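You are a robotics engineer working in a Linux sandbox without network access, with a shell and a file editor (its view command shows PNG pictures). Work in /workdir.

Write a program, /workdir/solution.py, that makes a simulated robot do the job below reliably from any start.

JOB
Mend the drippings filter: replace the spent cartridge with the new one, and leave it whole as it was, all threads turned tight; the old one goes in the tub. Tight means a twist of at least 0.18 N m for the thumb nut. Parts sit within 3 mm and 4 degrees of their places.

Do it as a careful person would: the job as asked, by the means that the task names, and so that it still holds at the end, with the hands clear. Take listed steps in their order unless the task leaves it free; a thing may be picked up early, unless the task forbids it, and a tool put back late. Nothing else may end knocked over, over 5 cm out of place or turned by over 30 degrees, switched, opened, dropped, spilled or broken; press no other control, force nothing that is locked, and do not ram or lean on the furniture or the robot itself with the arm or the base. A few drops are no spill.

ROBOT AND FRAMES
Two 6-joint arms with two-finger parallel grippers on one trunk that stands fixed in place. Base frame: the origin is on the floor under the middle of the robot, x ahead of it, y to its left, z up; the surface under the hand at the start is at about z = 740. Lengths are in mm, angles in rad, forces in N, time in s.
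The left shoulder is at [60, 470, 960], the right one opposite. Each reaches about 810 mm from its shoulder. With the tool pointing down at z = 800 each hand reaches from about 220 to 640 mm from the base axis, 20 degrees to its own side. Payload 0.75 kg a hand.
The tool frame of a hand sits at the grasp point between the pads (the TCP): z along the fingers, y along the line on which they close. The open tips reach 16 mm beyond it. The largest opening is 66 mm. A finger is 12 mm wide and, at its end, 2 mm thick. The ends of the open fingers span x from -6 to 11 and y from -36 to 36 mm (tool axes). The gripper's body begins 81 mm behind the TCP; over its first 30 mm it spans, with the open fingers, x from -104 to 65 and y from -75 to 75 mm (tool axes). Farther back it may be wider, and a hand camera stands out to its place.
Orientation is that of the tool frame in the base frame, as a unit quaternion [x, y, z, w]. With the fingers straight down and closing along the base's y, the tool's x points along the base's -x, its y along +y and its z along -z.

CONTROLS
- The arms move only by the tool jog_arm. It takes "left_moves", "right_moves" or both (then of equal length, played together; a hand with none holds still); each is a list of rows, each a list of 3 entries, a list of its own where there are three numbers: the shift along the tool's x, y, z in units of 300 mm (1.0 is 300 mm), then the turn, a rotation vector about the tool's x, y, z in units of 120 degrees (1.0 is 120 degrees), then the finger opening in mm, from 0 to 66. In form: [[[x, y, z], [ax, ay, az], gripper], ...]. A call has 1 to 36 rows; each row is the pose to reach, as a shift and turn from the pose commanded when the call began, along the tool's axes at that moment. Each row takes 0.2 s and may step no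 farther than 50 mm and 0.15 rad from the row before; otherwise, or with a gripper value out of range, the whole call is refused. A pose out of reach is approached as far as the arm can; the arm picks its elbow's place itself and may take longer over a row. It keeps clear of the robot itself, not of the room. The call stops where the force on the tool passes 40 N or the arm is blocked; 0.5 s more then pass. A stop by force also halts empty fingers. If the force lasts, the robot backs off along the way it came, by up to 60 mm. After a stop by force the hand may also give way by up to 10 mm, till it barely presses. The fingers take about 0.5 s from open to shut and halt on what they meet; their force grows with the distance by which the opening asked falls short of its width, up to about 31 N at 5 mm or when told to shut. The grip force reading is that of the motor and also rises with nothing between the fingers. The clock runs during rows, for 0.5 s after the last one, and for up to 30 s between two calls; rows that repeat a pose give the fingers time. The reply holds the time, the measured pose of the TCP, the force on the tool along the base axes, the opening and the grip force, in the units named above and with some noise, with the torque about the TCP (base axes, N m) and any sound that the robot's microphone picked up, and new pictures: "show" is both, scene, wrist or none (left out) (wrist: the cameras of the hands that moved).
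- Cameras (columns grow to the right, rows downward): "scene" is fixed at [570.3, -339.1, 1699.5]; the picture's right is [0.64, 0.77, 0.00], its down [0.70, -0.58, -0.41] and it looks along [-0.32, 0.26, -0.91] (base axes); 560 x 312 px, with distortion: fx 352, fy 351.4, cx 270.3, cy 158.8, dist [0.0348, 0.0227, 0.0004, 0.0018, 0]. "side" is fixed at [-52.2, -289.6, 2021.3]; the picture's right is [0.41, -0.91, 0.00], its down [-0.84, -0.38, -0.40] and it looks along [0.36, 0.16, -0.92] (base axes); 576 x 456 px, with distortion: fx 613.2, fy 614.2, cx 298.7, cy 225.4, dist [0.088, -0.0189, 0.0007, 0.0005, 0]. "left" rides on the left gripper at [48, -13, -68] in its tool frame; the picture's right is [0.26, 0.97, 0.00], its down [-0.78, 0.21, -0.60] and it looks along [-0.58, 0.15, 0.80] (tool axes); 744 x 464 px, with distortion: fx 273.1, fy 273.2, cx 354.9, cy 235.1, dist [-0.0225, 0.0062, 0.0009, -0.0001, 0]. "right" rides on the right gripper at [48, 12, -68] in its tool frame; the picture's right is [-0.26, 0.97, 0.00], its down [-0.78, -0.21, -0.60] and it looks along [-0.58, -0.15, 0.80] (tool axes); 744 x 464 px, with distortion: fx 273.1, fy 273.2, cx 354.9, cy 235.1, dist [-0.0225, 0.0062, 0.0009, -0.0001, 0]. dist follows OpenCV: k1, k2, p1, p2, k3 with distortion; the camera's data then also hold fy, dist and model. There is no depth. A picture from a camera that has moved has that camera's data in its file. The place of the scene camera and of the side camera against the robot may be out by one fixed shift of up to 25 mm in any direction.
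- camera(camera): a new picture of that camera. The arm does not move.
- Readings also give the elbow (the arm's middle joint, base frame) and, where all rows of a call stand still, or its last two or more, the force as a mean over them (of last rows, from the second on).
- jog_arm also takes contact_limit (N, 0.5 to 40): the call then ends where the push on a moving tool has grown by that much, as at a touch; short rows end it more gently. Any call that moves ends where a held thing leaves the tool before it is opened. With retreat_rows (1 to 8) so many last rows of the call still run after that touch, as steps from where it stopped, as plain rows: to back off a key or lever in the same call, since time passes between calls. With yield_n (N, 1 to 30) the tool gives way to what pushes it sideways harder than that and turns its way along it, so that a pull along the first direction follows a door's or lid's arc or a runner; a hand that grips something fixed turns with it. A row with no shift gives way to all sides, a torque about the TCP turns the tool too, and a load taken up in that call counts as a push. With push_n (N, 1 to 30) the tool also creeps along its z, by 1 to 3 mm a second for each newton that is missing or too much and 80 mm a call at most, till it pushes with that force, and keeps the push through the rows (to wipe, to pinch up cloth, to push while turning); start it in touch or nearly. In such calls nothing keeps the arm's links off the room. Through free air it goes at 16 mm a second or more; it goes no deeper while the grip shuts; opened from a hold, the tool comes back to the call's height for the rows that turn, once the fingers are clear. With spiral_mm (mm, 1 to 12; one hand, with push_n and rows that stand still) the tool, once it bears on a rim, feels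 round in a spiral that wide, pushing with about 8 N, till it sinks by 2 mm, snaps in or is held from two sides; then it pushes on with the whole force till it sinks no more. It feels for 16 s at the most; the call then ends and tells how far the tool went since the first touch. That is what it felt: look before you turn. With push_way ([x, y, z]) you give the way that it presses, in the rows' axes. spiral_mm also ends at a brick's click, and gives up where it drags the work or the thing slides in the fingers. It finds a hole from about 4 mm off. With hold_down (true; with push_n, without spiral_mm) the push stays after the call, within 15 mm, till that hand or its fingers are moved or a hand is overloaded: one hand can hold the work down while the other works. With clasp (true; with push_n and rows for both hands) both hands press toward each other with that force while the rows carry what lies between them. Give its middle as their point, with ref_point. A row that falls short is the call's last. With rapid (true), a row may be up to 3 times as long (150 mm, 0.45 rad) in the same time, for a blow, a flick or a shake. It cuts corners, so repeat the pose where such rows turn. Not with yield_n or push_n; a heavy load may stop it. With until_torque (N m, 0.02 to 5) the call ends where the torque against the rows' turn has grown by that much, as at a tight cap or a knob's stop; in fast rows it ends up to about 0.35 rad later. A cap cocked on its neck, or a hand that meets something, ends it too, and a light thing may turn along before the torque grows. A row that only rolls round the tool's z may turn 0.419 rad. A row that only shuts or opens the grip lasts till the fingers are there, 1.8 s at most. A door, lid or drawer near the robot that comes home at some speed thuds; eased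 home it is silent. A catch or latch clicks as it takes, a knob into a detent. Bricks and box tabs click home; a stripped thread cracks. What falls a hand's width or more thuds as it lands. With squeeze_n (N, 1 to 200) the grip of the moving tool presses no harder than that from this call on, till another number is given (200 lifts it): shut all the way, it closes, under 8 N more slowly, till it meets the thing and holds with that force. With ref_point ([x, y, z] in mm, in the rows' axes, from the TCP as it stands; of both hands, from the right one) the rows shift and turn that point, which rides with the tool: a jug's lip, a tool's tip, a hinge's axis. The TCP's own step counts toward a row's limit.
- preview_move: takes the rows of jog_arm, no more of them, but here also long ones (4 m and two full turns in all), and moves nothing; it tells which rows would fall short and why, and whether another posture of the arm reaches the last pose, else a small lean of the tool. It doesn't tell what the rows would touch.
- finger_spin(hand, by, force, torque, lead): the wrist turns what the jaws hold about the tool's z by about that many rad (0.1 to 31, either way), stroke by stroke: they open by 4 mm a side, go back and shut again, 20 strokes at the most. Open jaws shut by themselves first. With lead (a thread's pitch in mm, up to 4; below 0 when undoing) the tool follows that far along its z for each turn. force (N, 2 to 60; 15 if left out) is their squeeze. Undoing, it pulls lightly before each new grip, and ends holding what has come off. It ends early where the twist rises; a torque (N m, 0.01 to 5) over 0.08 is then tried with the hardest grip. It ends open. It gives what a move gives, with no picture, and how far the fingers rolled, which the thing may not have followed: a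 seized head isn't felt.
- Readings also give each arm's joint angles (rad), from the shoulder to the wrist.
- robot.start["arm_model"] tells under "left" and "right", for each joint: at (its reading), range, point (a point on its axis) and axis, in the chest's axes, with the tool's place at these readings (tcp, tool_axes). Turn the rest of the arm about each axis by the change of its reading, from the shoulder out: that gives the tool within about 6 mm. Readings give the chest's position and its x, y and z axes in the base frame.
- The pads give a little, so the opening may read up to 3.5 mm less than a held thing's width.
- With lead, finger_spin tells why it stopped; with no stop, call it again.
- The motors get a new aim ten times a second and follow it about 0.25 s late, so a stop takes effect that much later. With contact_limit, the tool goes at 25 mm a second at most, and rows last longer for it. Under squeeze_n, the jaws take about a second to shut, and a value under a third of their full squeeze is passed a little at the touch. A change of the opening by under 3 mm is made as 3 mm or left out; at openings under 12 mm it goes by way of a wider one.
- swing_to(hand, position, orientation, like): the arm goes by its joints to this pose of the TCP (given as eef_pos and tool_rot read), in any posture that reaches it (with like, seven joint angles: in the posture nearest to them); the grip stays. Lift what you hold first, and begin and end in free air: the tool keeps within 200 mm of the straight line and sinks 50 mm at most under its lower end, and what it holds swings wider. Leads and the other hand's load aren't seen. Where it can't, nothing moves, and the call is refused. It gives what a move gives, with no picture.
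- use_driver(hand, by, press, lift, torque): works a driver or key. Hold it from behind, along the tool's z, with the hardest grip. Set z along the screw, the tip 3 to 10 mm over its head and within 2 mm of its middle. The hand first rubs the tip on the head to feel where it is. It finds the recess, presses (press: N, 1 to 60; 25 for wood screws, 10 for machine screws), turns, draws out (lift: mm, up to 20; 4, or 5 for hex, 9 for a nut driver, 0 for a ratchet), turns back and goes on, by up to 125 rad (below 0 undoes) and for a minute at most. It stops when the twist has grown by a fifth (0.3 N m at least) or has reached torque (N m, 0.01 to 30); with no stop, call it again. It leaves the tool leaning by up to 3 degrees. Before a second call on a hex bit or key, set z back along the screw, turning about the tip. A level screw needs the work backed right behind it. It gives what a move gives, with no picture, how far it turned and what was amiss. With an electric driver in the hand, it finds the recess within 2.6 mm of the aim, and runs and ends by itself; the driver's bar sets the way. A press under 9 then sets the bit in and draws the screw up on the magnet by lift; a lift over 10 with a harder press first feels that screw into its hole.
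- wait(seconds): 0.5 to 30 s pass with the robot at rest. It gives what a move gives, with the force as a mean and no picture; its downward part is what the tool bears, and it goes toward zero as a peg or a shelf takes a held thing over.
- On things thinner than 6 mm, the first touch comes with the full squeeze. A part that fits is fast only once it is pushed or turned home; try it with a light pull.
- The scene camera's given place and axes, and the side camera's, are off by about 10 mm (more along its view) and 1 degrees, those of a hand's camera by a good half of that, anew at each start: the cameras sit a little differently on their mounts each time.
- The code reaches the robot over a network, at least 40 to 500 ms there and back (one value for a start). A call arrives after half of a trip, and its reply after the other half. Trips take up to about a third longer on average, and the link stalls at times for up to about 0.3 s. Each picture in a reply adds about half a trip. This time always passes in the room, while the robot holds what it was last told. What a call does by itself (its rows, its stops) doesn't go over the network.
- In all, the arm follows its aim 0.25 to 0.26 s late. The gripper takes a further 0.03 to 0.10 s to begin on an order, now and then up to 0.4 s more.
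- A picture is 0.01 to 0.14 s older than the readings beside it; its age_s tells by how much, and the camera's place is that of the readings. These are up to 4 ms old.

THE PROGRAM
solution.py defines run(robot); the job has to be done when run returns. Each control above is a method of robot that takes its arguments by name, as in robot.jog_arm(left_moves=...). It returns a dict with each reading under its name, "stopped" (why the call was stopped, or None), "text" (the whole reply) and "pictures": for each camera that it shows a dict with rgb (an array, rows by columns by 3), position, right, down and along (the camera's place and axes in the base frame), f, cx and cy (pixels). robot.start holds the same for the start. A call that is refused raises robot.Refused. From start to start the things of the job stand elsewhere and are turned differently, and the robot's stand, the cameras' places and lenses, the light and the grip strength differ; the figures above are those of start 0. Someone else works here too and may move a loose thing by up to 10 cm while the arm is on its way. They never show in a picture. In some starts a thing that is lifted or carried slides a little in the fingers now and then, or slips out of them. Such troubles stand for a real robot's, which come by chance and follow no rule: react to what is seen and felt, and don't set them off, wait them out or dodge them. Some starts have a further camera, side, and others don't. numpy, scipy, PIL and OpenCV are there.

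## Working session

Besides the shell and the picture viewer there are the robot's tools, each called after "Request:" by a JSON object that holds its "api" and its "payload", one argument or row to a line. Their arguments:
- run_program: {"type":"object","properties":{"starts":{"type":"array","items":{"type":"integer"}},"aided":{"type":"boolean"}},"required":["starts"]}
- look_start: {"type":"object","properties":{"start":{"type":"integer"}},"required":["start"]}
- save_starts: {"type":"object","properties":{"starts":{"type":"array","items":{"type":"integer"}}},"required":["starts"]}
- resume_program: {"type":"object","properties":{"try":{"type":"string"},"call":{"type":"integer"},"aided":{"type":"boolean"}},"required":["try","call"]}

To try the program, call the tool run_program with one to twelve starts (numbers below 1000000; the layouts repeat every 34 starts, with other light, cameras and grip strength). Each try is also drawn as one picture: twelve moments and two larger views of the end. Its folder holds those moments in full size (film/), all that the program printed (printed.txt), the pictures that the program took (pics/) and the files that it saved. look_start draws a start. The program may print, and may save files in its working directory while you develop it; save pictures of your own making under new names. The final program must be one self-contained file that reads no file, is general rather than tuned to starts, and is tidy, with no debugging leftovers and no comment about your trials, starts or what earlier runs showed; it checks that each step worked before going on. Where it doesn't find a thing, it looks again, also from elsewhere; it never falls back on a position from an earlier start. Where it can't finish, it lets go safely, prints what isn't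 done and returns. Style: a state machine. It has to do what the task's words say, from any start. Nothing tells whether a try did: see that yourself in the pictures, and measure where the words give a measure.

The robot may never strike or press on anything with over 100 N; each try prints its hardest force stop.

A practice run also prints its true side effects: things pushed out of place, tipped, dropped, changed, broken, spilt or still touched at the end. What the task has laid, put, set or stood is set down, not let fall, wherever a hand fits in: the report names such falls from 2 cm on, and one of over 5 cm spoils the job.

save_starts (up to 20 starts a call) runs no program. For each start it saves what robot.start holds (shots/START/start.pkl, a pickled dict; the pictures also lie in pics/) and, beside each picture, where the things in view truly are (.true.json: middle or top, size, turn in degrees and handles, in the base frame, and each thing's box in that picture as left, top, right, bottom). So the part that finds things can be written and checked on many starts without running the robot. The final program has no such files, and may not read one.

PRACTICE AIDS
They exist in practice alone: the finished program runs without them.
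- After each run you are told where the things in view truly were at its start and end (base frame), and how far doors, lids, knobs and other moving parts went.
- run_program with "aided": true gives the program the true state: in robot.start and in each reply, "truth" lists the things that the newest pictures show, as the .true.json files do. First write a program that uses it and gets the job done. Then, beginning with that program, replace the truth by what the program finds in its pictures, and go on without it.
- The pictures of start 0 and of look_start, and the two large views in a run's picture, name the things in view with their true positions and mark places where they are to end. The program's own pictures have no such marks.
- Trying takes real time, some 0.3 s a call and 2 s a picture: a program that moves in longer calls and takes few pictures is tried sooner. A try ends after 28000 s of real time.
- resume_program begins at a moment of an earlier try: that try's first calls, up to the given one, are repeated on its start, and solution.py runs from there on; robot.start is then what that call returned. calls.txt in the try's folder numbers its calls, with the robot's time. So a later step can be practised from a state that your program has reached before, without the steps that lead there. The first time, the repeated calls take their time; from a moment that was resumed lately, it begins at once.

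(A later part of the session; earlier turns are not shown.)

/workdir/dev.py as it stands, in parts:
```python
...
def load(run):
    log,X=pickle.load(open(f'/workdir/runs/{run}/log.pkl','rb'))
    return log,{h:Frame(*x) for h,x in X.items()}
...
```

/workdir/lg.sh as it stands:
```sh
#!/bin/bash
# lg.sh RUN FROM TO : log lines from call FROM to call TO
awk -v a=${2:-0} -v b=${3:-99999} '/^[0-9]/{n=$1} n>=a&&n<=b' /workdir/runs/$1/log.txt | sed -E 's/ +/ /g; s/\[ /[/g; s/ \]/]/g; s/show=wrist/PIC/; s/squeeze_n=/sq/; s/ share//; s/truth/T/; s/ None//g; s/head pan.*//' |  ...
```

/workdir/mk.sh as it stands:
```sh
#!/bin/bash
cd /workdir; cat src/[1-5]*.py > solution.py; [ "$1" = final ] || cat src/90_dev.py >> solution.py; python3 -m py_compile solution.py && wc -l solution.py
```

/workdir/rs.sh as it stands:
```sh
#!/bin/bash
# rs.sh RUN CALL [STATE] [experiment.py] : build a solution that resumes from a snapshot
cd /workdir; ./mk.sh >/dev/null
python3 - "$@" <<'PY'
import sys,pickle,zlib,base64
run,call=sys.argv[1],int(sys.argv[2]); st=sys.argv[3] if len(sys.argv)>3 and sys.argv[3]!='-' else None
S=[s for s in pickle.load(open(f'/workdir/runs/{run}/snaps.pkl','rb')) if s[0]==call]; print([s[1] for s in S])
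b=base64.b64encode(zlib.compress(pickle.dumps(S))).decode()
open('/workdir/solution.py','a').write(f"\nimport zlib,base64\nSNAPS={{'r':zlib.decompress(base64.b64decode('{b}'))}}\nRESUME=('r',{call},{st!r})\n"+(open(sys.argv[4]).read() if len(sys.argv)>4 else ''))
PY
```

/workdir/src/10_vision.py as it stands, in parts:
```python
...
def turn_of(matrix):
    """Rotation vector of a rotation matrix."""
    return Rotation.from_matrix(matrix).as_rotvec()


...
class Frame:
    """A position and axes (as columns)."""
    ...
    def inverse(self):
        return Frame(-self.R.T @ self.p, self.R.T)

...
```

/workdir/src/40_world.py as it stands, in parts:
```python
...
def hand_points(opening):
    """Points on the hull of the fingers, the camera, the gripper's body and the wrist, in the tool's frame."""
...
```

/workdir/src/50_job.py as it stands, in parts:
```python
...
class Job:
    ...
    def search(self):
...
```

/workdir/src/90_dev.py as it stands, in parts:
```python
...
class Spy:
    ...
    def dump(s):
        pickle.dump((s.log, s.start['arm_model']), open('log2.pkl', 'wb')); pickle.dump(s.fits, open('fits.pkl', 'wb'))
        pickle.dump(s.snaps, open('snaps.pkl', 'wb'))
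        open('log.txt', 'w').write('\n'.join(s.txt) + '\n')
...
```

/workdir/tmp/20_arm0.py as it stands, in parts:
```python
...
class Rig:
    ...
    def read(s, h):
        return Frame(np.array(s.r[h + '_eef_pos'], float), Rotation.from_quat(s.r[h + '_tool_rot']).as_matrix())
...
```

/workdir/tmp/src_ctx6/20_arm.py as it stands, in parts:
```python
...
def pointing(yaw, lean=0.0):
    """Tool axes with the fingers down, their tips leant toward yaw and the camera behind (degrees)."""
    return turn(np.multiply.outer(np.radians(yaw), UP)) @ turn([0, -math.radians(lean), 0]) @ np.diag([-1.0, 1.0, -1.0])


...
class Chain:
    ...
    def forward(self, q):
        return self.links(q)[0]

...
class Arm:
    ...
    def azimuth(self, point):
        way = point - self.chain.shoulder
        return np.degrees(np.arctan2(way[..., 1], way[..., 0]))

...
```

Request:
{"api": "run_program", "payload": {
  "starts": [16,20,23,25,27,28,29,30,31,32],
  "aided": true
}}

```text
start 16: the program ran to its end; ended at 778 s after 487 calls; force stops 0; side effects: none; picture: runs/034_start16/film.png
truly, at the start (base frame, mm): drippings crock middle [314.0, 123.0, 816.0], turned -58.0 degrees; new cartridge middle [316.0, -87.0, 757.0], turned 113.0 degrees; hopper sleeve middle [314.0, 123.0, 875.0], turned -58.0 degrees; strainer basket middle [314.0, 123.0, 918.0], turned -58.0 degrees; filter lid middle [314.0, 123.0, 945.0], turned -58.0 degrees; scrap top [446.0, -333.0, 744.0], turned -86.0 degrees; tub middle [446.0, -333.0, 760.0], turned -86.0 degrees
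truly, at the end (base frame, mm): drippings crock middle [314.0, 123.0, 816.0], turned -59.0 degrees; new cartridge middle [314.0, 123.0, 851.0], turned 124.0 degrees; hopper sleeve middle [313.0, 124.0, 875.0], turned -62.0 degrees; strainer basket middle [312.0, 124.0, 918.0], turned -75.0 degrees; filter lid middle [311.0, 124.0, 945.0], turned -59.0 degrees; spent cartridge middle [427.0, -336.0, 761.0], turned -27.0 degrees; scrap top [440.0, -335.0, 744.0], turned -88.0 degrees; kit label middle [347.0, 650.0, 815.0], turned -90.0 degrees; tub middle [440.0, -335.0, 760.0], turned -88.0 degrees; label feeder middle [373.0, 650.0, 777.0], turned -90.0 degrees
truly, parts that move: green box right inner wall turns from 90 (shut) to 0 (open) degrees: 0 at the start, 0 to 0 on the way, 0 at the end; green box right wall top turns from 90 (shut) to 0 (open) degrees: 0 at the start, 0 to 0 on the way, 0 at the end; green box right outer wall turns from 90 (shut) to 0 (open) degrees: 0 at the start, 0 to 0 on the way, 0 at the end
The new cartridge is in, the filter is whole and tight, and the spent one is in the tub.

start 20: the program ran to its end; ended at 798 s after 517 calls; force stops 0; side effects: none; picture: runs/034_start20/film.png
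truly, at the start (base frame, mm): drippings crock middle [327.0, 57.0, 816.0], turned -67.0 degrees; new cartridge middle [474.0, 4.0, 757.0], turned -163.0 degrees; hopper sleeve middle [327.0, 57.0, 875.0], turned -67.0 degrees; strainer basket middle [327.0, 57.0, 918.0], turned -67.0 degrees; filter lid middle [327.0, 57.0, 945.0], turned -67.0 degrees; scrap top [351.0, -240.0, 744.0], turned -98.0 degrees; tub middle [351.0, -240.0, 760.0], turned -98.0 degrees
truly, at the end (base frame, mm): drippings crock middle [326.0, 58.0, 816.0], turned -67.0 degrees; new cartridge middle [327.0, 58.0, 851.0], turned -179.0 degrees; hopper sleeve middle [326.0, 58.0, 875.0], turned -72.0 degrees; strainer basket middle [327.0, 60.0, 918.0], turned -68.0 degrees; filter lid middle [326.0, 61.0, 945.0], turned -66.0 degrees; spent cartridge middle [344.0, -239.0, 761.0], turned -30.0 degrees; scrap top [352.0, -239.0, 744.0], turned -98.0 degrees; tub middle [352.0, -239.0, 760.0], turned -98.0 degrees; label feeder middle [373.0, 650.0, 777.0], turned -90.0 degrees
truly, parts that move: green box right inner wall turns from 90 (shut) to 0 (open) degrees: 0 at the start, 0 to 0 on the way, 0 at the end
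The new cartridge is in, the filter is whole and tight, and the spent one is in the tub.

start 23: the program ran to its end; ended at 856 s after 552 calls; force stops 0; side effects: none; picture: runs/034_start23/film.png
truly, at the start (base frame, mm): drippings crock middle [318.0, 49.0, 816.0], turned -136.0 degrees; new cartridge middle [345.0, -167.0, 757.0], turned 113.0 degrees; hopper sleeve middle [318.0, 49.0, 875.0], turned -136.0 degrees; strainer basket middle [318.0, 49.0, 918.0], turned -136.0 degrees; filter lid middle [318.0, 49.0, 945.0], turned -136.0 degrees; scrap top [520.0, -243.0, 744.0], turned -97.0 degrees; tub middle [520.0, -243.0, 760.0], turned -97.0 degrees
truly, at the end (base frame, mm): drippings crock middle [317.0, 49.0, 816.0], turned -137.0 degrees; new cartridge middle [317.0, 49.0, 851.0], turned -170.0 degrees; hopper sleeve middle [317.0, 49.0, 875.0], turned -134.0 degrees; strainer basket middle [317.0, 50.0, 918.0], turned -135.0 degrees; filter lid middle [316.0, 50.0, 945.0], turned -77.0 degrees; spent cartridge middle [515.0, -247.0, 761.0], turned -174.0 degrees; scrap top [521.0, -243.0, 744.0], turned -97.0 degrees
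setback at call 477 APPROACH the filter lid isn't where it was
setback at call 505 RELEASE the filter lid doesn't sit true
The new cartridge is in, the filter is whole and tight, and the spent one is in the tub.

start 25: the program ran to its end; ended at 811 s after 506 calls; force stops 0; side effects: none; picture: runs/034_start25/film.png
truly, at the start (base frame, mm): drippings crock middle [367.0, 87.0, 816.0], turned -103.0 degrees; new cartridge middle [445.0, -73.0, 757.0], turned 103.0 degrees; hopper sleeve middle [367.0, 87.0, 875.0], turned -103.0 degrees; strainer basket middle [367.0, 87.0, 918.0], turned -103.0 degrees; filter lid middle [367.0, 87.0, 945.0], turned -103.0 degrees; scrap top [334.0, -251.0, 744.0], turned -13.0 degrees; tub middle [334.0, -251.0, 760.0], turned -13.0 degrees; drippings filter leaflet middle [650.0, -56.0, 873.0], turned -99.0 degrees
truly, at the end (base frame, mm): drippings crock middle [366.0, 87.0, 816.0], turned -103.0 degrees; new cartridge middle [367.0, 88.0, 851.0], turned 61.0 degrees; hopper sleeve middle [366.0, 88.0, 875.0], turned -104.0 degrees; strainer basket middle [366.0, 89.0, 918.0], turned -140.0 degrees; filter lid middle [366.0, 89.0, 945.0], turned -103.0 degrees; spent cartridge middle [335.0, -244.0, 761.0], turned -38.0 degrees; scrap top [336.0, -249.0, 744.0], turned -13.0 degrees; tub middle [336.0, -249.0, 760.0], turned -13.0 degrees; kit label middle [397.0, 600.0, 815.0], turned -90.0 degrees; label feeder middle [423.0, 600.0, 777.0], turned -90.0 degrees
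truly, parts that move: green box right inner wall turns from 90 (shut) to 0 (open) degrees: 0 at the start, 0 to 0 on the way, 0 at the end; green box right wall top turns from 90 (shut) to 0 (open) degrees: 0 at the start, 0 to 0 on the way, 0 at the end; green box right outer wall turns from 90 (shut) to 0 (open) degrees: 0 at the start, 0 to 0 on the way, 0 at the end; green box right front ear turns from 90 (shut) to 0 (open) degrees: -0 at the start, -0 to -0 on the way, -0 at the end; green box right back ear turns from 90 (shut) to 0 (open) degrees: 0 at the start, 0 to 0 on the way, 0 at the end; green box right lid wing turns from 90 (shut) to 0 (open) degrees: 0 at the start, 0 to 0 on the way, 0 at the end
setback at call 429 MOUNT stopped in row 6 (left hand): the held thing left the tool; the commanded pose is now the measured one
The new cartridge is in, the filter is whole and tight, and the spent one is in the tub.

start 27: the program ran to its end; ended at 865 s after 546 calls; force stops 0; side effects: none; picture: runs/034_start27/film.png
truly, at the start (base frame, mm): drippings crock middle [363.0, 21.0, 816.0], turned -124.0 degrees; new cartridge middle [306.0, -126.0, 757.0], turned -174.0 degrees; hopper sleeve middle [363.0, 21.0, 875.0], turned -124.0 degrees; strainer basket middle [363.0, 21.0, 918.0], turned -124.0 degrees; filter lid middle [363.0, 21.0, 945.0], turned -124.0 degrees; scrap top [401.0, -314.0, 744.0], turned -73.0 degrees; tub middle [401.0, -314.0, 760.0], turned -73.0 degrees; drippings filter leaflet middle [662.0, -83.0, 873.0], turned -90.0 degrees
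truly, at the end (base frame, mm): drippings crock middle [362.0, 22.0, 816.0], turned -125.0 degrees; new cartridge middle [362.0, 22.0, 851.0], turned 144.0 degrees; hopper sleeve middle [362.0, 22.0, 875.0], turned -127.0 degrees; strainer basket middle [361.0, 23.0, 918.0], turned -125.0 degrees; filter lid middle [361.0, 23.0, 945.0], turned -124.0 degrees; spent cartridge middle [400.0, -311.0, 761.0], turned 144.0 degrees; scrap top [404.0, -313.0, 744.0], turned -73.0 degrees; tub middle [404.0, -313.0, 760.0], turned -73.0 degrees; label feeder middle [373.0, 650.0, 777.0], turned -90.0 degrees
The new cartridge is in, the filter is whole and tight, and the spent one is in the tub.

start 28: the program ran to its end; ended at 788 s after 493 calls; force stops 0; side effects: none; picture: runs/034_start28/film.png
truly, at the start (base frame, mm): drippings crock middle [388.0, 56.0, 816.0], turned -106.0 degrees; new cartridge middle [549.0, -69.0, 757.0], turned -145.0 degrees; hopper sleeve middle [388.0, 56.0, 875.0], turned -106.0 degrees; strainer basket middle [388.0, 56.0, 918.0], turned -106.0 degrees; filter lid middle [388.0, 56.0, 945.0], turned -106.0 degrees; scrap top [385.0, -154.0, 744.0], turned -174.0 degrees; tub middle [385.0, -154.0, 760.0], turned -174.0 degrees
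truly, at the end (base frame, mm): drippings crock middle [387.0, 56.0, 816.0], turned -106.0 degrees; new cartridge middle [387.0, 57.0, 851.0], turned -171.0 degrees; hopper sleeve middle [386.0, 57.0, 875.0], turned -110.0 degrees; strainer basket middle [385.0, 58.0, 918.0], turned -107.0 degrees; filter lid middle [385.0, 59.0, 945.0], turned -106.0 degrees; spent cartridge middle [378.0, -155.0, 761.0], turned -89.0 degrees; scrap top [386.0, -152.0, 744.0], turned -174.0 degrees; tub middle [386.0, -152.0, 760.0], turned -174.0 degrees
The new cartridge is in, the filter is whole and tight, and the spent one is in the tub.

start 29: the program ran to its end; ended at 504 s after 318 calls; force stops 0; side effects: none; picture: runs/034_start29/film.png
truly, at the start (base frame, mm): drippings crock middle [410.0, 28.0, 816.0], turned -160.0 degrees; new cartridge middle [240.0, -30.0, 757.0], turned 137.0 degrees; hopper sleeve middle [410.0, 28.0, 875.0], turned -160.0 degrees; strainer basket middle [410.0, 28.0, 918.0], turned -160.0 degrees; filter lid middle [410.0, 28.0, 945.0], turned -160.0 degrees; scrap top [523.0, -302.0, 744.0], turned -86.0 degrees; tub middle [523.0, -302.0, 760.0], turned -86.0 degrees
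truly, at the end (base frame, mm): drippings crock middle [409.0, 29.0, 816.0], turned -160.0 degrees; red seal disc middle [409.0, 29.0, 831.0], turned -160.0 degrees; new cartridge middle [240.0, -30.0, 757.0], turned 137.0 degrees; clamp disc middle [295.0, 155.0, 761.0], turned 122.0 degrees; hopper sleeve middle [389.0, 367.0, 795.0], turned 171.0 degrees; strainer basket middle [394.0, 204.0, 754.0], turned 167.0 degrees; filter lid middle [553.0, 429.0, 759.0], turned -115.0 degrees; spent cartridge middle [522.0, -303.0, 761.0], turned 179.0 degrees; scrap top [525.0, -301.0, 744.0], turned -86.0 degrees; kit label middle [347.0, 650.0, 815.0], turned -90.0 degrees; label feeder middle [373.0, 650.0, 777.0], turned -90.0 degrees
truly, parts that move: green box right inner wall turns from 90 (shut) to 0 (open) degrees: 0 at the start, 0 to 0 on the way, 0 at the end
setback at call 253 GRASP the fingers missed the new cartridge
setback at call 265 GRASP the fingers missed the new cartridge
setback at call 278 GRASP the fingers missed the new cartridge
setback at call 290 GRASP the fingers missed the new cartridge
setback at call 302 GRASP the fingers missed the new cartridge
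setback at call 314 GRASP the fingers missed the new cartridge
Given up, as the fingers missed the new cartridge. Not done: the new cartridge isn't on the filter; the clamp disc isn't on the filter; the thumb nut isn't on the filter; the hopper sleeve isn't on the filter; the strainer basket isn't on the filter; the filter lid isn't on the filter; the thumb nut isn't tight.

start 30: the program ran to its end; ended at 904 s after 570 calls; force stops 0; side effects: none; picture: runs/034_start30/film.png
truly, at the start (base frame, mm): drippings crock middle [458.0, 64.0, 816.0], turned -51.0 degrees; new cartridge middle [576.0, -84.0, 757.0], turned 103.0 degrees; hopper sleeve middle [458.0, 64.0, 875.0], turned -51.0 degrees; strainer basket middle [458.0, 64.0, 918.0], turned -51.0 degrees; filter lid middle [458.0, 64.0, 945.0], turned -51.0 degrees; scrap top [425.0, -321.0, 744.0], turned -117.0 degrees; tub middle [425.0, -321.0, 760.0], turned -117.0 degrees
truly, at the end (base frame, mm): drippings crock middle [458.0, 65.0, 816.0], turned -51.0 degrees; new cartridge middle [459.0, 65.0, 851.0], turned 88.0 degrees; hopper sleeve middle [458.0, 65.0, 875.0], turned -54.0 degrees; strainer basket middle [457.0, 66.0, 918.0], turned -68.0 degrees; filter lid middle [457.0, 66.0, 945.0], turned -37.0 degrees; spent cartridge middle [420.0, -323.0, 761.0], turned -2.0 degrees; scrap top [426.0, -321.0, 744.0], turned -117.0 degrees; tub middle [426.0, -321.0, 760.0], turned -117.0 degrees
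setback at call 320 MOUNT the clamp disc doesn't go on
setback at call 507 APPROACH the strainer basket isn't where it was
The new cartridge is in, the filter is whole and tight, and the spent one is in the tub.

start 31: the program ran to its end; ended at 805 s after 492 calls; force stops 0; side effects: none; picture: runs/034_start31/film.png
truly, at the start (base frame, mm): drippings crock middle [421.0, 59.0, 816.0], turned -65.0 degrees; new cartridge middle [555.0, 13.0, 757.0], turned 22.0 degrees; hopper sleeve middle [421.0, 59.0, 875.0], turned -65.0 degrees; strainer basket middle [421.0, 59.0, 918.0], turned -65.0 degrees; filter lid middle [421.0, 59.0, 945.0], turned -65.0 degrees; scrap top [451.0, -244.0, 744.0], turned -68.0 degrees; tub middle [451.0, -244.0, 760.0], turned -68.0 degrees
truly, at the end (base frame, mm): drippings crock middle [420.0, 59.0, 816.0], turned -65.0 degrees; new cartridge middle [420.0, 59.0, 851.0], turned 33.0 degrees; hopper sleeve middle [419.0, 59.0, 875.0], turned -64.0 degrees; strainer basket middle [419.0, 60.0, 918.0], turned -64.0 degrees; filter lid middle [418.0, 60.0, 945.0], turned -65.0 degrees; spent cartridge middle [440.0, -245.0, 761.0], turned -31.0 degrees; scrap top [445.0, -245.0, 744.0], turned -70.0 degrees; tub middle [445.0, -245.0, 760.0], turned -70.0 degrees
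The new cartridge is in, the filter is whole and tight, and the spent one is in the tub.

start 32: the program ran to its end; ended at 1003 s after 509 calls; force stops 0; side effects: none; picture: runs/034_start32/film.png
truly, at the start (base frame, mm): drippings crock middle [432.0, 55.0, 816.0], turned -114.0 degrees; new cartridge middle [459.0, -177.0, 757.0], turned -158.0 degrees; hopper sleeve middle [432.0, 55.0, 875.0], turned -114.0 degrees; strainer basket middle [432.0, 55.0, 918.0], turned -114.0 degrees; filter lid middle [432.0, 55.0, 945.0], turned -114.0 degrees; scrap top [318.0, -360.0, 744.0], turned -122.0 degrees; kit label middle [397.0, 600.0, 815.0], turned -90.0 degrees; label feeder middle [423.0, 600.0, 777.0], turned -90.0 degrees; green box right inner wall middle [354.0, 758.0, 741.0], turned to 0.0 degrees (shut 90.0, open 0.0); green box right wall top middle [354.0, 793.0, 741.0], turned to 0.0 degrees (shut 90.0, open 0.0); tub middle [318.0, -360.0, 760.0], turned -122.0 degrees; green box right outer wall middle [354.0, 829.0, 741.0], turned to 0.0 degrees (shut 90.0, open 0.0); green box right front ear middle [256.0, 835.0, 741.0], turned to -0.0 degrees (shut 90.0, open 0.0); green box right back ear middle [452.0, 835.0, 741.0], turned to 0.0 degrees (shut 90.0, open 0.0); green box right lid wing middle [552.0, 849.0, 741.0], turned to 0.0 degrees (shut 90.0, open 0.0); green box middle [354.0, 970.0, 741.0], turned -90.0 degrees
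truly, at the end (base frame, mm): drippings crock middle [428.0, 56.0, 816.0], turned -116.0 degrees; new cartridge middle [428.0, 57.0, 851.0], turned 157.0 degrees; hopper sleeve middle [428.0, 56.0, 875.0], turned -114.0 degrees; strainer basket middle [427.0, 57.0, 918.0], turned -114.0 degrees; filter lid middle [427.0, 57.0, 945.0], turned -117.0 degrees; spent cartridge middle [322.0, -356.0, 761.0], turned 135.0 degrees; scrap top [321.0, -359.0, 744.0], turned -122.0 degrees; tub middle [321.0, -359.0, 760.0], turned -122.0 degrees; kit label middle [397.0, 600.0, 815.0], turned -90.0 degrees; label feeder middle [423.0, 600.0, 777.0], turned -90.0 degrees
truly, parts that move: green box right inner wall turns from 90 (shut) to 0 (open) degrees: 0 at the start, 0 to 0 on the way, 0 at the end; green box right wall top turns from 90 (shut) to 0 (open) degrees: 0 at the start, 0 to 0 on the way, 0 at the end; green box right outer wall turns from 90 (shut) to 0 (open) degrees: 0 at the start, 0 to 0 on the way, 0 at the end; green box right front ear turns from 90 (shut) to 0 (open) degrees: -0 at the start, -0 to -0 on the way, -0 at the end; green box right back ear turns from 90 (shut) to 0 (open) degrees: 0 at the start, 0 to 0 on the way, 0 at the end; green box right lid wing turns from 90 (shut) to 0 (open) degrees: 0 at the start, 0 to 0 on the way, 0 at the end
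The new cartridge is in, the filter is whole and tight, and the spent one is in the tub.
```

```bash
cd /workdir; cat > fin.py <<'E'
import sys,re,numpy as np
A=[]
for r in sys.argv[1:]:
    T={};arm={}
    txt=open(r+'/log.txt').read()
    if '== FINISH' not in txt: continue
    for l in txt.split('\n'):
        m=re.match(r'\s+truth (.*?) \[([-\d.]+), ([-\d.]+), ([-\d.]+)\]',l)
        if m: T[m.group(1)]=np.array([float(m.group(i)) for i in(2,3)])
        m=re.match(r'== APPROACH (\w+ \w+) (\w+) (\d+) .*yaw \S+ (\S+) FILTER',l)
        if m: arm[m.group(1)]=m.group(2)[0]+m.group(3)+'@'+m.group(4)
    c=T['drippings crock']; N=('hopper sleeve','strainer basket','filter lid')
    print(r[5:],*['%s %s'%(arm[n],(T[n]-c).astype(int)) for n in N],'| %.1f'%max(np.linalg.norm(T[n]-c) for n in N))
E
python3 fin.py runs/029_* runs/031_* runs/034_*; ./lg.sh 034_start29 243 254 140 | grep -v "T \(hopper\|strainer\|filter lid\|red\|thumb\|clamp\|spent\)"
```

```text
029_start1 l0@18 [ 0 -1] l15@-43 [-1 -1] l15@-43 [-2  0] | 2.0
029_start2 l0@-26 [0 0] l0@-56 [0 1] l0@-55 [-1  2] | 2.2
029_start26 r0@-13 [ 1 -1] r15@47 [ 1 -1] r15@47 [ 1 -1] | 1.4
029_start3 l0@9 [0 1] l15@-52 [-1  2] l15@-51 [-1  2] | 2.2
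029_start33 l0@7 [0 1] l15@-53 [-1  2] l15@-53 [-1  1] | 2.2
031_start11 l0@-28 [ 0 -1] l0@-58 [0 0] l0@-58 [0 0] | 1.0
031_start13 l0@-27 [0 1] l0@-57 [0 2] l0@-57 [0 2] | 2.0
031_start14 l0@-57 [0 1] l0@-57 [0 1] l0@-57 [0 2] | 2.0
031_start15 l0@-24 [-1  0] l0@-55 [-2  1] l0@-55 [-2  0] | 2.2
031_start17 l0@-33 [-1  1] l0@-63 [-1  1] l0@-63 [0 1] | 1.4
031_start18 l0@-49 [0 1] l0@-49 [-1  1] l0@-49 [-2  2] | 2.8
031_start21 l0@13 [-1  0] l15@-47 [-1  1] l15@-47 [-2  1] | 2.2
031_start22 l0@-12 [-1  1] l0@-42 [-1  0] l15@-42 [-1  0] | 1.4
031_start24 r0@59 [-1 -1] r0@59 [-1 -1] r0@59 [-2 -2] | 2.8
034_start16 l0@-54 [-1  1] l0@-54 [-2  1] l0@-55 [-3  1] | 3.2
034_start20 l0@-38 [0 0] l0@-58 [1 2] l0@-57 [0 3] | 3.0
034_start23 l0@-38 [0 0] l0@-58 [0 1] l0@-58 [-1  1] | 1.4
034_start25 l0@-32 [0 1] l0@-52 [0 2] l0@-52 [0 2] | 2.0
034_start27 l0@4 [0 0] l15@-56 [-1  1] l15@-56 [-1  1] | 1.4
034_start28 l0@-12 [-1  1] l15@-52 [-2  2] l15@-52 [-2  3] | 3.6
034_start30 l0@14 [0 0] l15@-46 [-1  1] l15@-46 [-1  1] | 1.4
034_start31 l0@10 [-1  0] l15@-50 [-1  1] l15@-50 [-2  1] | 2.2
034_start32 l0@12 [0 0] l15@-48 [-1  1] l15@-48 [-1  1] | 1.4
243 l 23 t 415.3 [235.1 -34.1 813.9] [4.9 -13.3] F [-4 11 4] Tz 0.03 roll -0.03 gap 65.5 left hand out of reach, approached as far as the ar
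244 l 1 PIC t 416.1 [235.1 -34.3 813.9] [4.9 -13.3] F [-3 10 2] Tz 0.01 roll -0.03 gap 65.5 
 fit see 0.66/227 [239.1 -34. 738.9] [-0.1 0.] moved [3.2 -1.1 -0.3] 
245 l 4 t 417.9 [235.3 -34.8 814.] [4.9 -13.4] F [-3 10 2] Tz -0.01 roll -0.03 gap 65.5 left hand out of reach, approached as far as the arm
246 l 1 PIC t 418.7 [235.3 -34.9 814.1] [5. -13.4] F [-2 10 3] Tz -0.02 roll -0.03 gap 65.5 
 fit see 0.68/225 [239.2 -33.9 739.] [0.2 0.1] moved [0.1 0.1 0.1] 
== GRASP new cartridge rise 6.2
247 l 1 t 419.9 [239.4 -36. 814.1] [6.1 -13.5] F [-4 11 3] Tz -0.03 roll 0.06 gap 65.5 
248 l 1 t 420.7 [240.5 -36.5 813.6] [4.7 -14.2] F [-4 11 1] Tz -0.01 roll -0.06 gap 65.5 
249 l 6 t 421.7 [240.9 -36.8 805.1] [4.7 -14.1] F [0 -2 4] Tz 0.04 roll -0.06 gap 65.5 left hand out of reach, approached as far as the arm 
250 l 1 t 422.5 [241. -36.6 804.8] [4.6 -14.1] F [0 -1 3] Tz 0.05 roll -0.06 gap 65.5 left hand out of reach, approached as far as the arm c
251 l 2 t 423.3 [241. -36.5 804.6] [4.6 -14.1] F [0 0 4] Tz 0.05 roll -0.06 gap 65.5 left hand out of reach, approached as far as the arm ca
252 l 2 t 424.1 [240.8 -36.2 804.2] [4.6 -14.] F [0 0 4] Tz 0.04 roll -0.06 gap 65.5 left hand out of reach, approached as far as the arm ca
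253 l 2 sq200 t 425.5 [241.1 -35.8 802.9] [4.6 -13.9] F [-3 6 3] Tz 0.01 roll -0.06 gap 0.0 
== SETBACK the fingers missed the new cartridge
== RECOVER new cartridge rise 6.2
254 l 1 t 426.3 [240.8 -35.5 802.1] [4.6 -13.8] F [-1 5 4] Tz 0.05 roll -0.06 gap 0.0 
```

```bash
cd /workdir; grep -E "^(243|249) " runs/034_start29/log.txt | cut -c85-420; grep -l "out of reach" runs/03[14]_*/log.txt runs/02[569]_*/log.txt | while read f; do echo $f $(grep -c "hand out of reach" $f); done; python3 - <<'E'
import pickle,numpy as np
np.set_printoptions(suppress=True,precision=2)
L,model=pickle.load(open('/workdir/runs/034_start29/log2.pkl','rb'))
print(np.array(model['left']['range']).tolist())
for k in (242,248,251): r=L[k][2]; print(r['left_joint angles'],r['left_elbow'],r['left_eef_pos'],r['right_eef_pos'])
E
```

```text
ap 65.5  left hand out of reach, approached as far as the arm can: row 23 (row 23: the arm would meet the robot's body; short by 7.0 mm and 0.0 rad)
p 65.5  left hand out of reach, approached as far as the arm can: row 2 (row 2: the arm would meet the robot's body; short by 13.0 mm and 0.0 rad)
runs/031_start19/log.txt 0
runs/034_start29/log.txt 34
runs/026_start1/log.txt 0
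runs/029_start1/log.txt 0
runs/029_start9/log.txt 0
[[-3.05433, 3.05433], [-1.81514, 1.22173], [0.0, 0.0], [0.03491, 3.10669], [-3.05433, 3.05433], [-1.8326, 2.19911], [-3.05433, 3.05433]]
[1.253, 0.648, 0.0, 1.482, -0.079, 0.768, -0.028] [131.3, 253.1, 1164.0] [236.4, -31.3, 811.3] [246.5, -375.6, 1092.9]
[1.241, 0.67, 0.0, 1.475, -0.061, 0.74, -0.058] [136.2, 250.0, 1157.9] [241.9, -34.1, 802.3] [246.5, -375.6, 1094.0]
[1.239, 0.67, 0.0, 1.477, -0.061, 0.74, -0.058] [136.2, 249.0, 1158.1] [241.7, -33.6, 801.4] [246.2, -375.7, 1094.3]
```

View /workdir/start0/pics/000_scene.png

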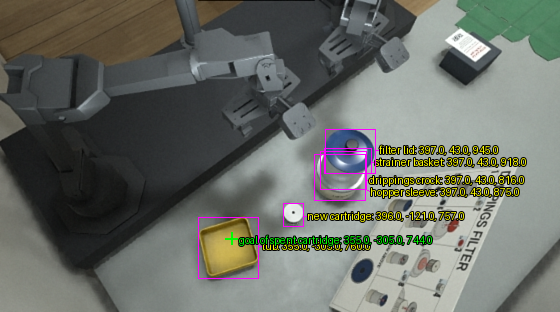

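```bash
cd /workdir; python3 - <<'E'
import pickle
S=pickle.load(open(f'/workdir/runs/034_start29/snaps.pkl','rb')); print([(s[0],s[1][:4]) for s in S if s[0]<60 or 230<s[0]<250])
E
cat > x4.py <<'E'
def EXPERIMENT(J, g):
    arm = J.arms[0]; out = []
    start = arm.chain.forward(arm.aim)
    for y in (-60, 60, 200, 330):
      for z in (762, 850):
        for lean in (0, 15, 30):
            for off in (-60, -30, 0, 30, 60, 100):
                if z == 850 and lean: continue
                R = pointing(arm.azimuth(np.array([240., y, z])) + off, lean)
                fr = [Frame(np.array([330., y, 900]), R), Frame(np.array([330., y, z]), R), Frame(np.array([130., y, z]), R)]
                rows = []
                for f in fr:
                    s = start.inverse() @ f; rows.append([(s.p / 300).tolist(), (turn_of(s.R) / math.radians(120)).tolist(), 66.0])
                try: t = g.robot.preview_move(left_moves=rows)['text']
                except g.Refused as e: t = 'REF ' + str(e)
                out.append((y, z, lean, off, R, t))
    pickle.dump(out, open('prev.pkl', 'wb'))
E
./rs.sh 034_start29 32 CHOOSE x4.py
```

```text
[(0, 'SURV'), (32, 'CHOO'), (32, 'APPR'), (36, 'GRAS'), (42, 'SET_'), (48, 'RELE'), (52, 'CHOO'), (52, 'APPR'), (56, 'GRAS'), (231, 'SET_'), (237, 'RELE'), (241, 'CHOO'), (241, 'APPR'), (246, 'GRAS')]
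['CHOOSE', 'APPROACH']
```

Request:
{"api": "resume_program", "payload": {
  "try": "034_start29",
  "call": 32
}}

```text
start 29: the program ran to its end; ended at 75 s after 96 calls; force stops 0; side effects: none; picture: runs/035_start29/film.png
truly, at the start (base frame, mm): drippings crock middle [410.0, 28.0, 816.0], turned -160.0 degrees; new cartridge middle [240.0, -30.0, 757.0], turned 137.0 degrees; hopper sleeve middle [410.0, 28.0, 875.0], turned -160.0 degrees; strainer basket middle [410.0, 28.0, 918.0], turned -160.0 degrees; filter lid middle [410.0, 28.0, 945.0], turned -160.0 degrees; scrap top [523.0, -302.0, 744.0], turned -86.0 degrees; tub middle [523.0, -302.0, 760.0], turned -86.0 degrees
truly, at the end (base frame, mm): drippings crock middle [410.0, 28.0, 816.0], turned -160.0 degrees; new cartridge middle [240.0, -30.0, 757.0], turned 137.0 degrees; hopper sleeve middle [410.0, 28.0, 875.0], turned -160.0 degrees; strainer basket middle [410.0, 28.0, 918.0], turned -160.0 degrees; filter lid middle [410.0, 28.0, 945.0], turned -160.0 degrees; scrap top [523.0, -302.0, 744.0], turned -86.0 degrees; kit label middle [347.0, 650.0, 815.0], turned -90.0 degrees; label feeder middle [373.0, 650.0, 777.0], turned -90.0 degrees; tub middle [523.0, -302.0, 760.0], turned -86.0 degrees
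```

```bash
cd /workdir; cat > t22.py <<'E'
exec(''.join(open(f'src/{f}').read() for f in('10_vision.py','20_arm.py','30_parts.py','40_world.py')))
import pickle,re,sys
O=pickle.load(open(sys.argv[1]+'/prev.pkl','rb')); print(O[0][5][:400]); line={}
for y,z,lean,off,R,t in O:
    m=re.search(r'row 3: ([^;]*); short by ([\d.]+) mm and ([\d.]+)',t); s='  --  '
    if m:
        x=130+float(m.group(2)); s='%3.0f%s%s '%(x,'' if 'body' in m.group(1) else '?','*' if re.search(r'row [12]:',t) else '')
    line.setdefault((y,z,lean),[]).append(s)
for k,v in line.items(): print(k,*v)
E
python3 t22.py runs/035_start29
```

```text
left hand would fall short: row 1, 3 (row 1: the arm is stretched; short by 6.0 mm and 0.017 rad; no clear posture reaches the last pose from here)
(-60, 762, 0)   --     --     --     --     --     --  
(-60, 762, 15) 233  248  260  256  264    --  
(-60, 762, 30) 222  249  268  273  278    --  
(-60, 850, 0)   --     --     --     --     --     --  
(60, 762, 0) 244  241  252  236  236  235 
(60, 762, 15) 236  249  261  257  264  249 
(60, 762, 30) 225  251  271  271  277  271 
(60, 850, 0) 210  213  215  207  193  206 
(200, 762, 0) 246  239  247  235  235  239 
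(200, 762, 15) 240  255  260  260  261  255 
(200, 762, 30) 236  256  274  272  275  274 
(200, 850, 0) 211  214  214  203  190  210 
(330, 762, 0) 241  252  236  236  228  242 
(330, 762, 15) 248  260  255?  263  252  260 
(330, 762, 30) 251  269  281?  276  264  272 
(330, 850, 0) 212  214  208  193  200  214 
```

```bash
cd /workdir; cat >> t22.py <<'E'
D=[]
for y,z,lean,off,R,t in O:
    m=re.search(r'row 3: ([^;]*); short by ([\d.]+) mm and ([\d.]+)',t)
    if m and 'body' in m.group(1): D.append((y,z,R,130+float(m.group(2))))
H=hand_points(66); best=[]
def pred(Z0,slope):
    out=[]
    for y,z,R,x in D:
        P=H@R.T+[0,y,z]; out.append(np.max(-P[:,0]-slope*np.maximum(P[:,2]-Z0,0)))
    return np.array(out)
X=np.array([d[3] for d in D])
for Z0 in range(740,960,10):
    for slope in (0.2,0.3,0.4,0.5,0.7,1,1.5,3):
        r=X-pred(Z0,slope); best.append((r.std(),Z0,slope,r.mean(),r.min(),r.max()))
for b in sorted(best)[:5]: print(np.round(b,1))
E
python3 t22.py runs/035_start29 | tail -5; python3 - <<'E'
import json,glob
for s in range(34):
    for f in glob.glob(f'/workdir/shots/{s}/pics/*scene.true.json'):
        T={t['name']:t for t in json.load(open(f))['things'] if 'centre' in t}
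        if 'new cartridge' in T and T['new cartridge']['centre'][0]<330: print(s,T['new cartridge']['centre'],T['filter lid']['centre'])
E
```

```text
[  7.  850.    3.  169.9 150.2 179.1]
[  7.  840.    3.  172.6 151.8 184. ]
[  7.2 840.    1.5 171.8 151.8 184. ]
[  8.1 830.    1.  174.1 151.8 186.3]
[  8.2 840.    1.  170.4 146.7 183.3]
1 [317.0, -32.0, 757.0] [489.0, 89.0, 945.0]
14 [318.0, -110.0, 757.0] [321.0, 68.0, 945.0]
16 [316.0, -87.0, 757.0] [314.0, 123.0, 945.0]
27 [306.0, -126.0, 757.0] [363.0, 21.0, 945.0]
29 [240.0, -30.0, 757.0] [410.0, 28.0, 945.0]
```

```bash
cd /workdir; cat > t23.py <<'E'
import sys,re,pickle,numpy as np
np.set_printoptions(suppress=True,precision=2)
def un(x):
    if isinstance(x,list): return [un(v) for v in x]
    if isinstance(x,tuple) and x and isinstance(x[0],str) and x[0][:1]=='#':
        if x[0]=='#dict': return {un(a):un(b) for a,b in x[1]}
        return {k:un(v) for k,v in x[1].items()} if isinstance(x[1],dict) else x[1]
    return x
SE={'hopper sleeve':(-8.2,8),'strainer basket':(76.5,25.5),'filter lid':(97,8)}; A={k:[] for k in SE}
for r in sys.argv[1:]:
    S=[(n,s,un(d)) for n,s,d in pickle.load(open(r+'/snaps.pkl','rb'))]; L,_=pickle.load(open(r+'/log2.pkl','rb'))
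    def truth(n):
        T={}
        for e in L[:n]:
            for t in e[2].get('truth',[]) if e[2].get('pictures') else []:
                if 'centre' in t: T[t['name']]=np.array(t['centre'][:2])
        return T
    for i,(n,s,d) in enumerate(S[:-1]):
        m=d[0]['move']
        if s=='RELEASE' and m['to']=='FILTER' and m['part'] in SE:
            p=m['part']; seat,g=SE[p]; w0,w1=d[1],S[i+1][2][1]; y=np.radians(m['put_yaw']); side=1 if m['arm']=='left' else -1
            B=np.array([[-np.cos(y),-np.sin(y)],[-np.sin(y)*side,np.cos(y)*side]])
            at=lambda a,h:(a['p']+h*a['a'])[:2]
            seen=at(w1['places'][p],g); T=truth(S[i+1][0]); T0=truth(n)
            A[p].append(np.r_[B@(seen-at(w0['filter'],seat+g)),B@(T[p]-T['drippings crock']),B@(T0[p]-T0['drippings crock']),B@(seen-w1['filter']['p'][:2]),B@w0['filter']['a'][:2]*105])
for p,v in A.items(): v=np.array(v); print(p,len(v),'seen-aimed | true final | true at last look | seen-crock(vertical) | tilt*105\n  ',v.mean(0),'\n  ',v.std(0))
E
python3 t23.py runs/029_* runs/031_* runs/034_*
```

```text
hopper sleeve 23 seen-aimed | true final | true at last look | seen-crock(vertical) | tilt*105
   [ 0.96  0.45  0.42  0.24 -0.08  0.38  0.36  0.23 -0.29 -0.19] 
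   [0.53 0.54 0.65 0.46 0.65 0.65 0.34 0.38 1.01 1.11]
strainer basket 23 seen-aimed | true final | true at last look | seen-crock(vertical) | tilt*105
   [ 0.49 -0.12  1.1  -0.01  0.87 -0.05 -0.4  -0.11 -0.51  0.09] 
   [0.54 0.44 0.71 0.77 0.64 0.76 0.28 0.21 0.57 0.36]
filter lid 24 seen-aimed | true final | true at last look | seen-crock(vertical) | tilt*105
   [ 0.96 -0.01  1.71 -0.04  1.18 -0.01 -0.45  0.05 -0.1  -0.2 ] 
   [0.58 0.46 0.82 0.9  0.77 1.01 0.69 0.54 0.38 0.26]
```

```bash
cd /workdir; ./lg.sh 034_start30 290 320 120 | grep -E "^==|T clamp|fit see_held|^[0-9]+ . [0-9]+ t" | cut -c1-100 | sed -n '4,36p'; echo; ./lg.sh 034_start23 496 505 120 | grep -E "^==|T filter lid|T drip|fit see|^[0-9]" | cut -c1-100;  echo; ./lg.sh 034_start25 426 440 120 | grep -E "^==|T strainer|^42[89]" | cut -c1-100
```

```text
292 l 1 t 491.6 [458.8 50.2 895.] [-1.1 0.1] F [3 -3 7] Tz 0.0 roll -0.03 gap 52.9 
293 l 3 t 492.8 [458.4 50. 888.] [-0.9 0.3] F [18 -20 1] Tz -0.02 roll -0.03 gap 52.9 
294 l 3 t 494.0 [458.2 50.2 899.7] [-1.1 0.4] F [-18 20 -4] Tz -0.04 roll -0.03 gap 52.9 
295 l 1 t 494.9 [459.4 50. 902.7] [-0.8 0.3] F [8 -8 1] Tz -0.04 roll -0.03 gap 52.9 
296 l 1 t 496.0 [459.7 50.5 902.6] [-0.7 0.4] F [9 -9 2] Tz -0.03 roll -0.03 gap 52.9 
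297 l 1 t 496.8 [459.3 50.4 902.2] [-0.7 0.4] F [10 -10 1] Tz -0.05 roll -0.03 gap 52.9 
298 l 1 t 497.6 [458.8 50.9 902.2] [-0.9 0.6] F [-5 4 -3] Tz -0.01 roll -0.04 gap 52.9 
 T clamp disc [459.0, 65.0, 903.0] -46.0 1
 fit see_held 0.64/231 [456.8 53.6 896.7] [0.6 -0.4] moved [0. 0.1 2.5] 
300 l 1 t 499.9 [459.5 50.2 896.1] [-1. 0.7] F [6 -6 11] Tz 0.02 roll -0.04 gap 52.9 
301 l 3 t 501.1 [459.3 50. 895.6] [-0.8 0.4] F [14 -14 4] Tz 0.03 roll -0.03 gap 52.9 
302 l 1 t 502.0 [460.2 49.2 903.3] [-0.7 0.4] F [-8 9 -1] Tz 0.04 roll -0.03 gap 52.9 
303 l 1 t 502.9 [459.7 49.8 899.8] [-1.3 1.1] F [-13 13 -2] Tz -0.07 roll -0.02 gap 52.9 
304 l 1 t 503.7 [459.5 50.4 903.4] [-1.5 1.3] F [-12 12 -3] Tz 0.0 roll -0.04 gap 52.9 
305 l 1 t 504.5 [460.7 49.5 903.] [-1.4 1.2] F [-3 4 1] Tz -0.01 roll -0.03 gap 52.9 
306 l 1 t 505.4 [458.6 50. 905.8] [-0.3 -0.3] F [24 -25 1] Tz 0.0 roll -0.03 gap 52.9 
 T clamp disc [457.0, 66.0, 906.0] -45.0 1
 fit see_held 0.62/230 [454.8 54.4 900.1] [0.3 -0.9] moved [0. -0. 3.1] 
308 l 1 t 507.7 [459.3 50.3 901.8] [-0.4 0.] F [-5 5 1] Tz 0.03 roll -0.04 gap 52.9 
309 l 1 t 508.5 [459. 50.4 898.1] [-0.7 0.3] F [-20 19 -4] Tz 0.0 roll -0.04 gap 52.9 
310 l 1 t 509.5 [459.3 49.9 904.4] [-0.5 0.1] F [5 -6 -3] Tz -0.03 roll -0.02 gap 52.9 
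311 l 1 t 510.4 [459.8 49.6 904.5] [-0.4 -0.] F [4 -4 5] Tz 0.07 roll -0.02 gap 52.9 
 T clamp disc [460.0, 63.0, 904.0] -45.0 1
 fit see_held 0.62/232 [457.8 52.3 898.1] [-0.1 -0.7] moved [-0. -0. 2.5] 
313 l 1 t 512.6 [458.8 51.3 898.5] [-1.1 1.] F [-15 16 -4] Tz -0.04 roll -0.02 gap 52.9 
314 l 1 t 513.5 [458.4 51.1 899.] [-1.2 0.9] F [4 -4 -5] Tz 0.01 roll -0.05 gap 52.9 
315 l 1 t 514.5 [459.5 50.1 899.3] [-0.8 0.6] F [12 -12 2] Tz 0.04 roll -0.04 gap 52.9 
316 l 1 t 515.3 [458.9 50.7 897.2] [-1. 0.7] F [15 -16 3] Tz -0.04 roll -0.03 gap 52.9 
 T clamp disc [458.0, 65.0, 898.0] -45.0 2
 fit see_held 0.63/230 [456.7 53.6 891.7] [0.8 -1.3] moved [0.1 -0.1 2.5] 
318 l 1 t 517.5 [459.1 50.5 895.2] [-1. 0.8] F [-5 7 3] Tz 0.0 roll -0.02 gap 52.9 
319 l 3 t 518.8 [458.6 50.3 891.6] [-1. -0.1] F [16 -17 2] Tz 0.0 roll -0.03 gap 52.9 
320 l 3 t 520.2 [460. 50.1 914.3] [-0.9 -0.5] F [-8 8 -2] Tz -0.02 roll -0.03 gap 52.7 

496 l 1 t 778.2 [319.3 50.4 979.] [0.7 -37.] F [-3 2 -2] Tz 0.12 roll -1.10 gap 28.7 
497 l 1 t 779.0 [318.6 49.6 979.7] [0.5 -37.2] F [-2 1 -2] Tz -0.01 roll -1.12 gap 28.7 
498 l 1 PIC t 779.8 [318.6 49.5 979.8] [0.5 -37.2] F [-1 0 -2] Tz 0.02 roll -1.12 gap 28.7 
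 T filter lid [316.0, 49.0, 956.0] -79.0 1
 fit see_held 0.61/158 [318.5 49. 936.3] [-0.1 0.] moved [-0.1 -0.3 2.4] 
499 l 1 t 780.9 [319. 49.1 972.6] [0.1 -36.9] F [-1 1 2] Tz -0.06 roll -1.14 gap 28.7 
500 l 3 t 782.1 [319.9 47. 969.1] [1.1 -37.8] F [4 -2 13] Tz -0.26 roll -1.16 gap 28.7 
501 l 1 t 782.9 [319.2 50.2 969.7] [0.9 -37.3] F [7 -9 -5] Tz 0.1 roll -1.14 gap 28.7 
== RELEASE filter lid rise 0.0
502 l 1 t 783.7 [319.6 51.2 970.6] [0.9 -37.3] F [1 -4 -2] Tz -0.11 roll -1.13 gap 28.7 
503 l 2 sq200 t 784.9 [320. 51.5 970.5] [1. -37.2] F [-1 -2 -2] Tz -0.01 roll -1.12 gap 55.8 
504 l 4 t 786.3 [321.3 50.2 1013.3] [1. -37.3] F [0 0 -7] Tz 0.15 roll -1.01 gap 55.8 
505 l 1 PIC t 787.0 [321.4 50. 1014.1] [1. -37.4] F [1 -2 -6] Tz 0.12 roll -1.01 gap 55.8 
 T filter lid [317.0, 51.0, 945.0] -78.0 0
 fit see_filter 0.76/118 [318.7 50.9 828.4] [0.1 0.2] moved [0.2 1.5 0.4] 
 fit see 0.79/168 [318.8 51.2 925.4] [0. 0.3] moved [-0. -0. -0.1] 
== SETBACK the filter lid doesn't sit true
== CHOOSE rise 0.0
== APPROACH filter lid left 0 w29 yaw -58 -38 TABLE [408. 200. 740.] rise 0.0

428 l 1 PIC t 702.0 [571.7 325.9 790.2] [-0.3 0.3] F [-1 0 -8] Tz 0.01 roll 0.02 gap 12.9 
 T strainer basket [571.0, 337.0, 779.0] -67.0 0
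== MOUNT strainer basket rise 0.9
429 l 16 t 704.9 [500.4 242.1 866.5] [-0.2 0.2] F [-2 -1 -1] Tz 0.0 roll 0.01 gap 0.0 stopped in row
== SETBACK stopped in row 6 (left hand): the held thing left the tool; the commanded pose is now the
== RECOVER strainer basket rise 0.9
== CHOOSE rise 0.9
== SEARCH strainer basket rise 0.9
 T strainer basket [535.0, 293.0, 754.0] -79.0 0
== CHOOSE rise 0.9
== APPROACH strainer basket left 0 w13 yaw 9 -52 FILTER [361. 82. 905.] rise 0.9
```

```bash
cd /workdir; cat > t24.py <<'E'
import sys,re,pickle,numpy as np
exec(open('t23.py').read().split('SE=')[0])
rows=[]
for r in sys.argv[1:]:
    S=[(n,s,un(d)) for n,s,d in pickle.load(open(r+'/snaps.pkl','rb'))]; out=[]; f=None
    for i,(n,s,d) in enumerate(S[:-1]):
        m=d[0]['move']
        if s=='MOUNT':
            f=d[1]['filter']['p']; side=1 if m['arm']=='left' else -1
            out.append('%s%d:%d%s'%(m['part'].split()[1][:3],m['lean'],S[i+1][0]-n,'' if S[i+1][1]=='RELEASE' else '!'))
    if f is not None: rows.append((np.hypot(f[0]-60,abs(f[1])-470),r[5:],*out))
for r in sorted(rows): print('%.0f'%r[0],*r[1:])
E
python3 t24.py runs/031_* runs/034_* runs/029_start{1,33}
```

```text
431 034_start16 car15:14 dis0:7 nut0:20 sle0:17 bas0:10 lid0:12
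462 031_start24 car15:22 dis0:7 nut0:7 sle0:18 bas0:16 lid0:10
472 031_start18 car30:14 dis0:14 nut0:6 sle0:21 bas0:14 lid0:8
481 031_start14 car15:15 dis0:7 nut0:8 sle0:20 bas0:14 lid0:11
490 034_start25 car30:12 dis0:10 nut0:7 sle0:22 bas0:1! bas0:18 lid0:18
492 034_start20 car30:14 dis0:11 nut0:10 sle0:24 bas0:9 lid0:21
494 034_start23 car15:12 dis0:20 nut0:10 sle0:22 bas0:13 lid40:9 lid0:11
498 031_start17 car15:18 dis0:8 nut0:8 sle0:15 bas0:11 lid0:11
509 031_start13 car15:13 dis0:8 nut0:8 sle0:26 bas0:12 lid0:14
511 031_start19 car0:11 dis0:8
512 031_start15 car15:18 dis0:12 nut0:9 sle0:16 bas0:17 lid0:13
516 031_start11 car30:15 dis0:10 nut0:7 sle0:12 bas0:10 lid0:6
520 031_start22 car40:26 dis0:16 nut0:12 sle0:22 bas0:13 lid15:12
528 034_start28 car30:15 dis0:10 nut0:8 sle0:16 bas15:15 lid15:8
541 034_start27 car15:25 dis0:16 nut0:27 sle0:20 bas15:9 lid15:10
545 034_start32 car30:16 dis0:9 nut0:24 sle0:22 bas15:9 lid15:12
545 034_start31 car40:15 dis0:15 nut0:10 sle0:9 bas15:13 lid15:19
561 031_start21 car30:12 dis0:7 nut0:7 sle0:21 bas15:13 lid15:10
571 029_start1 car15:21 dis0:11 nut0:9 sle0:18 bas15:26 lid15:13
572 034_start30 car30:15 dis0:35! dis0:7 nut0:10 sle0:21 bas15:13 lid15:12
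574 029_start33 car15:11 dis0:22 nut0:20 sle0:12 bas15:11 lid15:12
```

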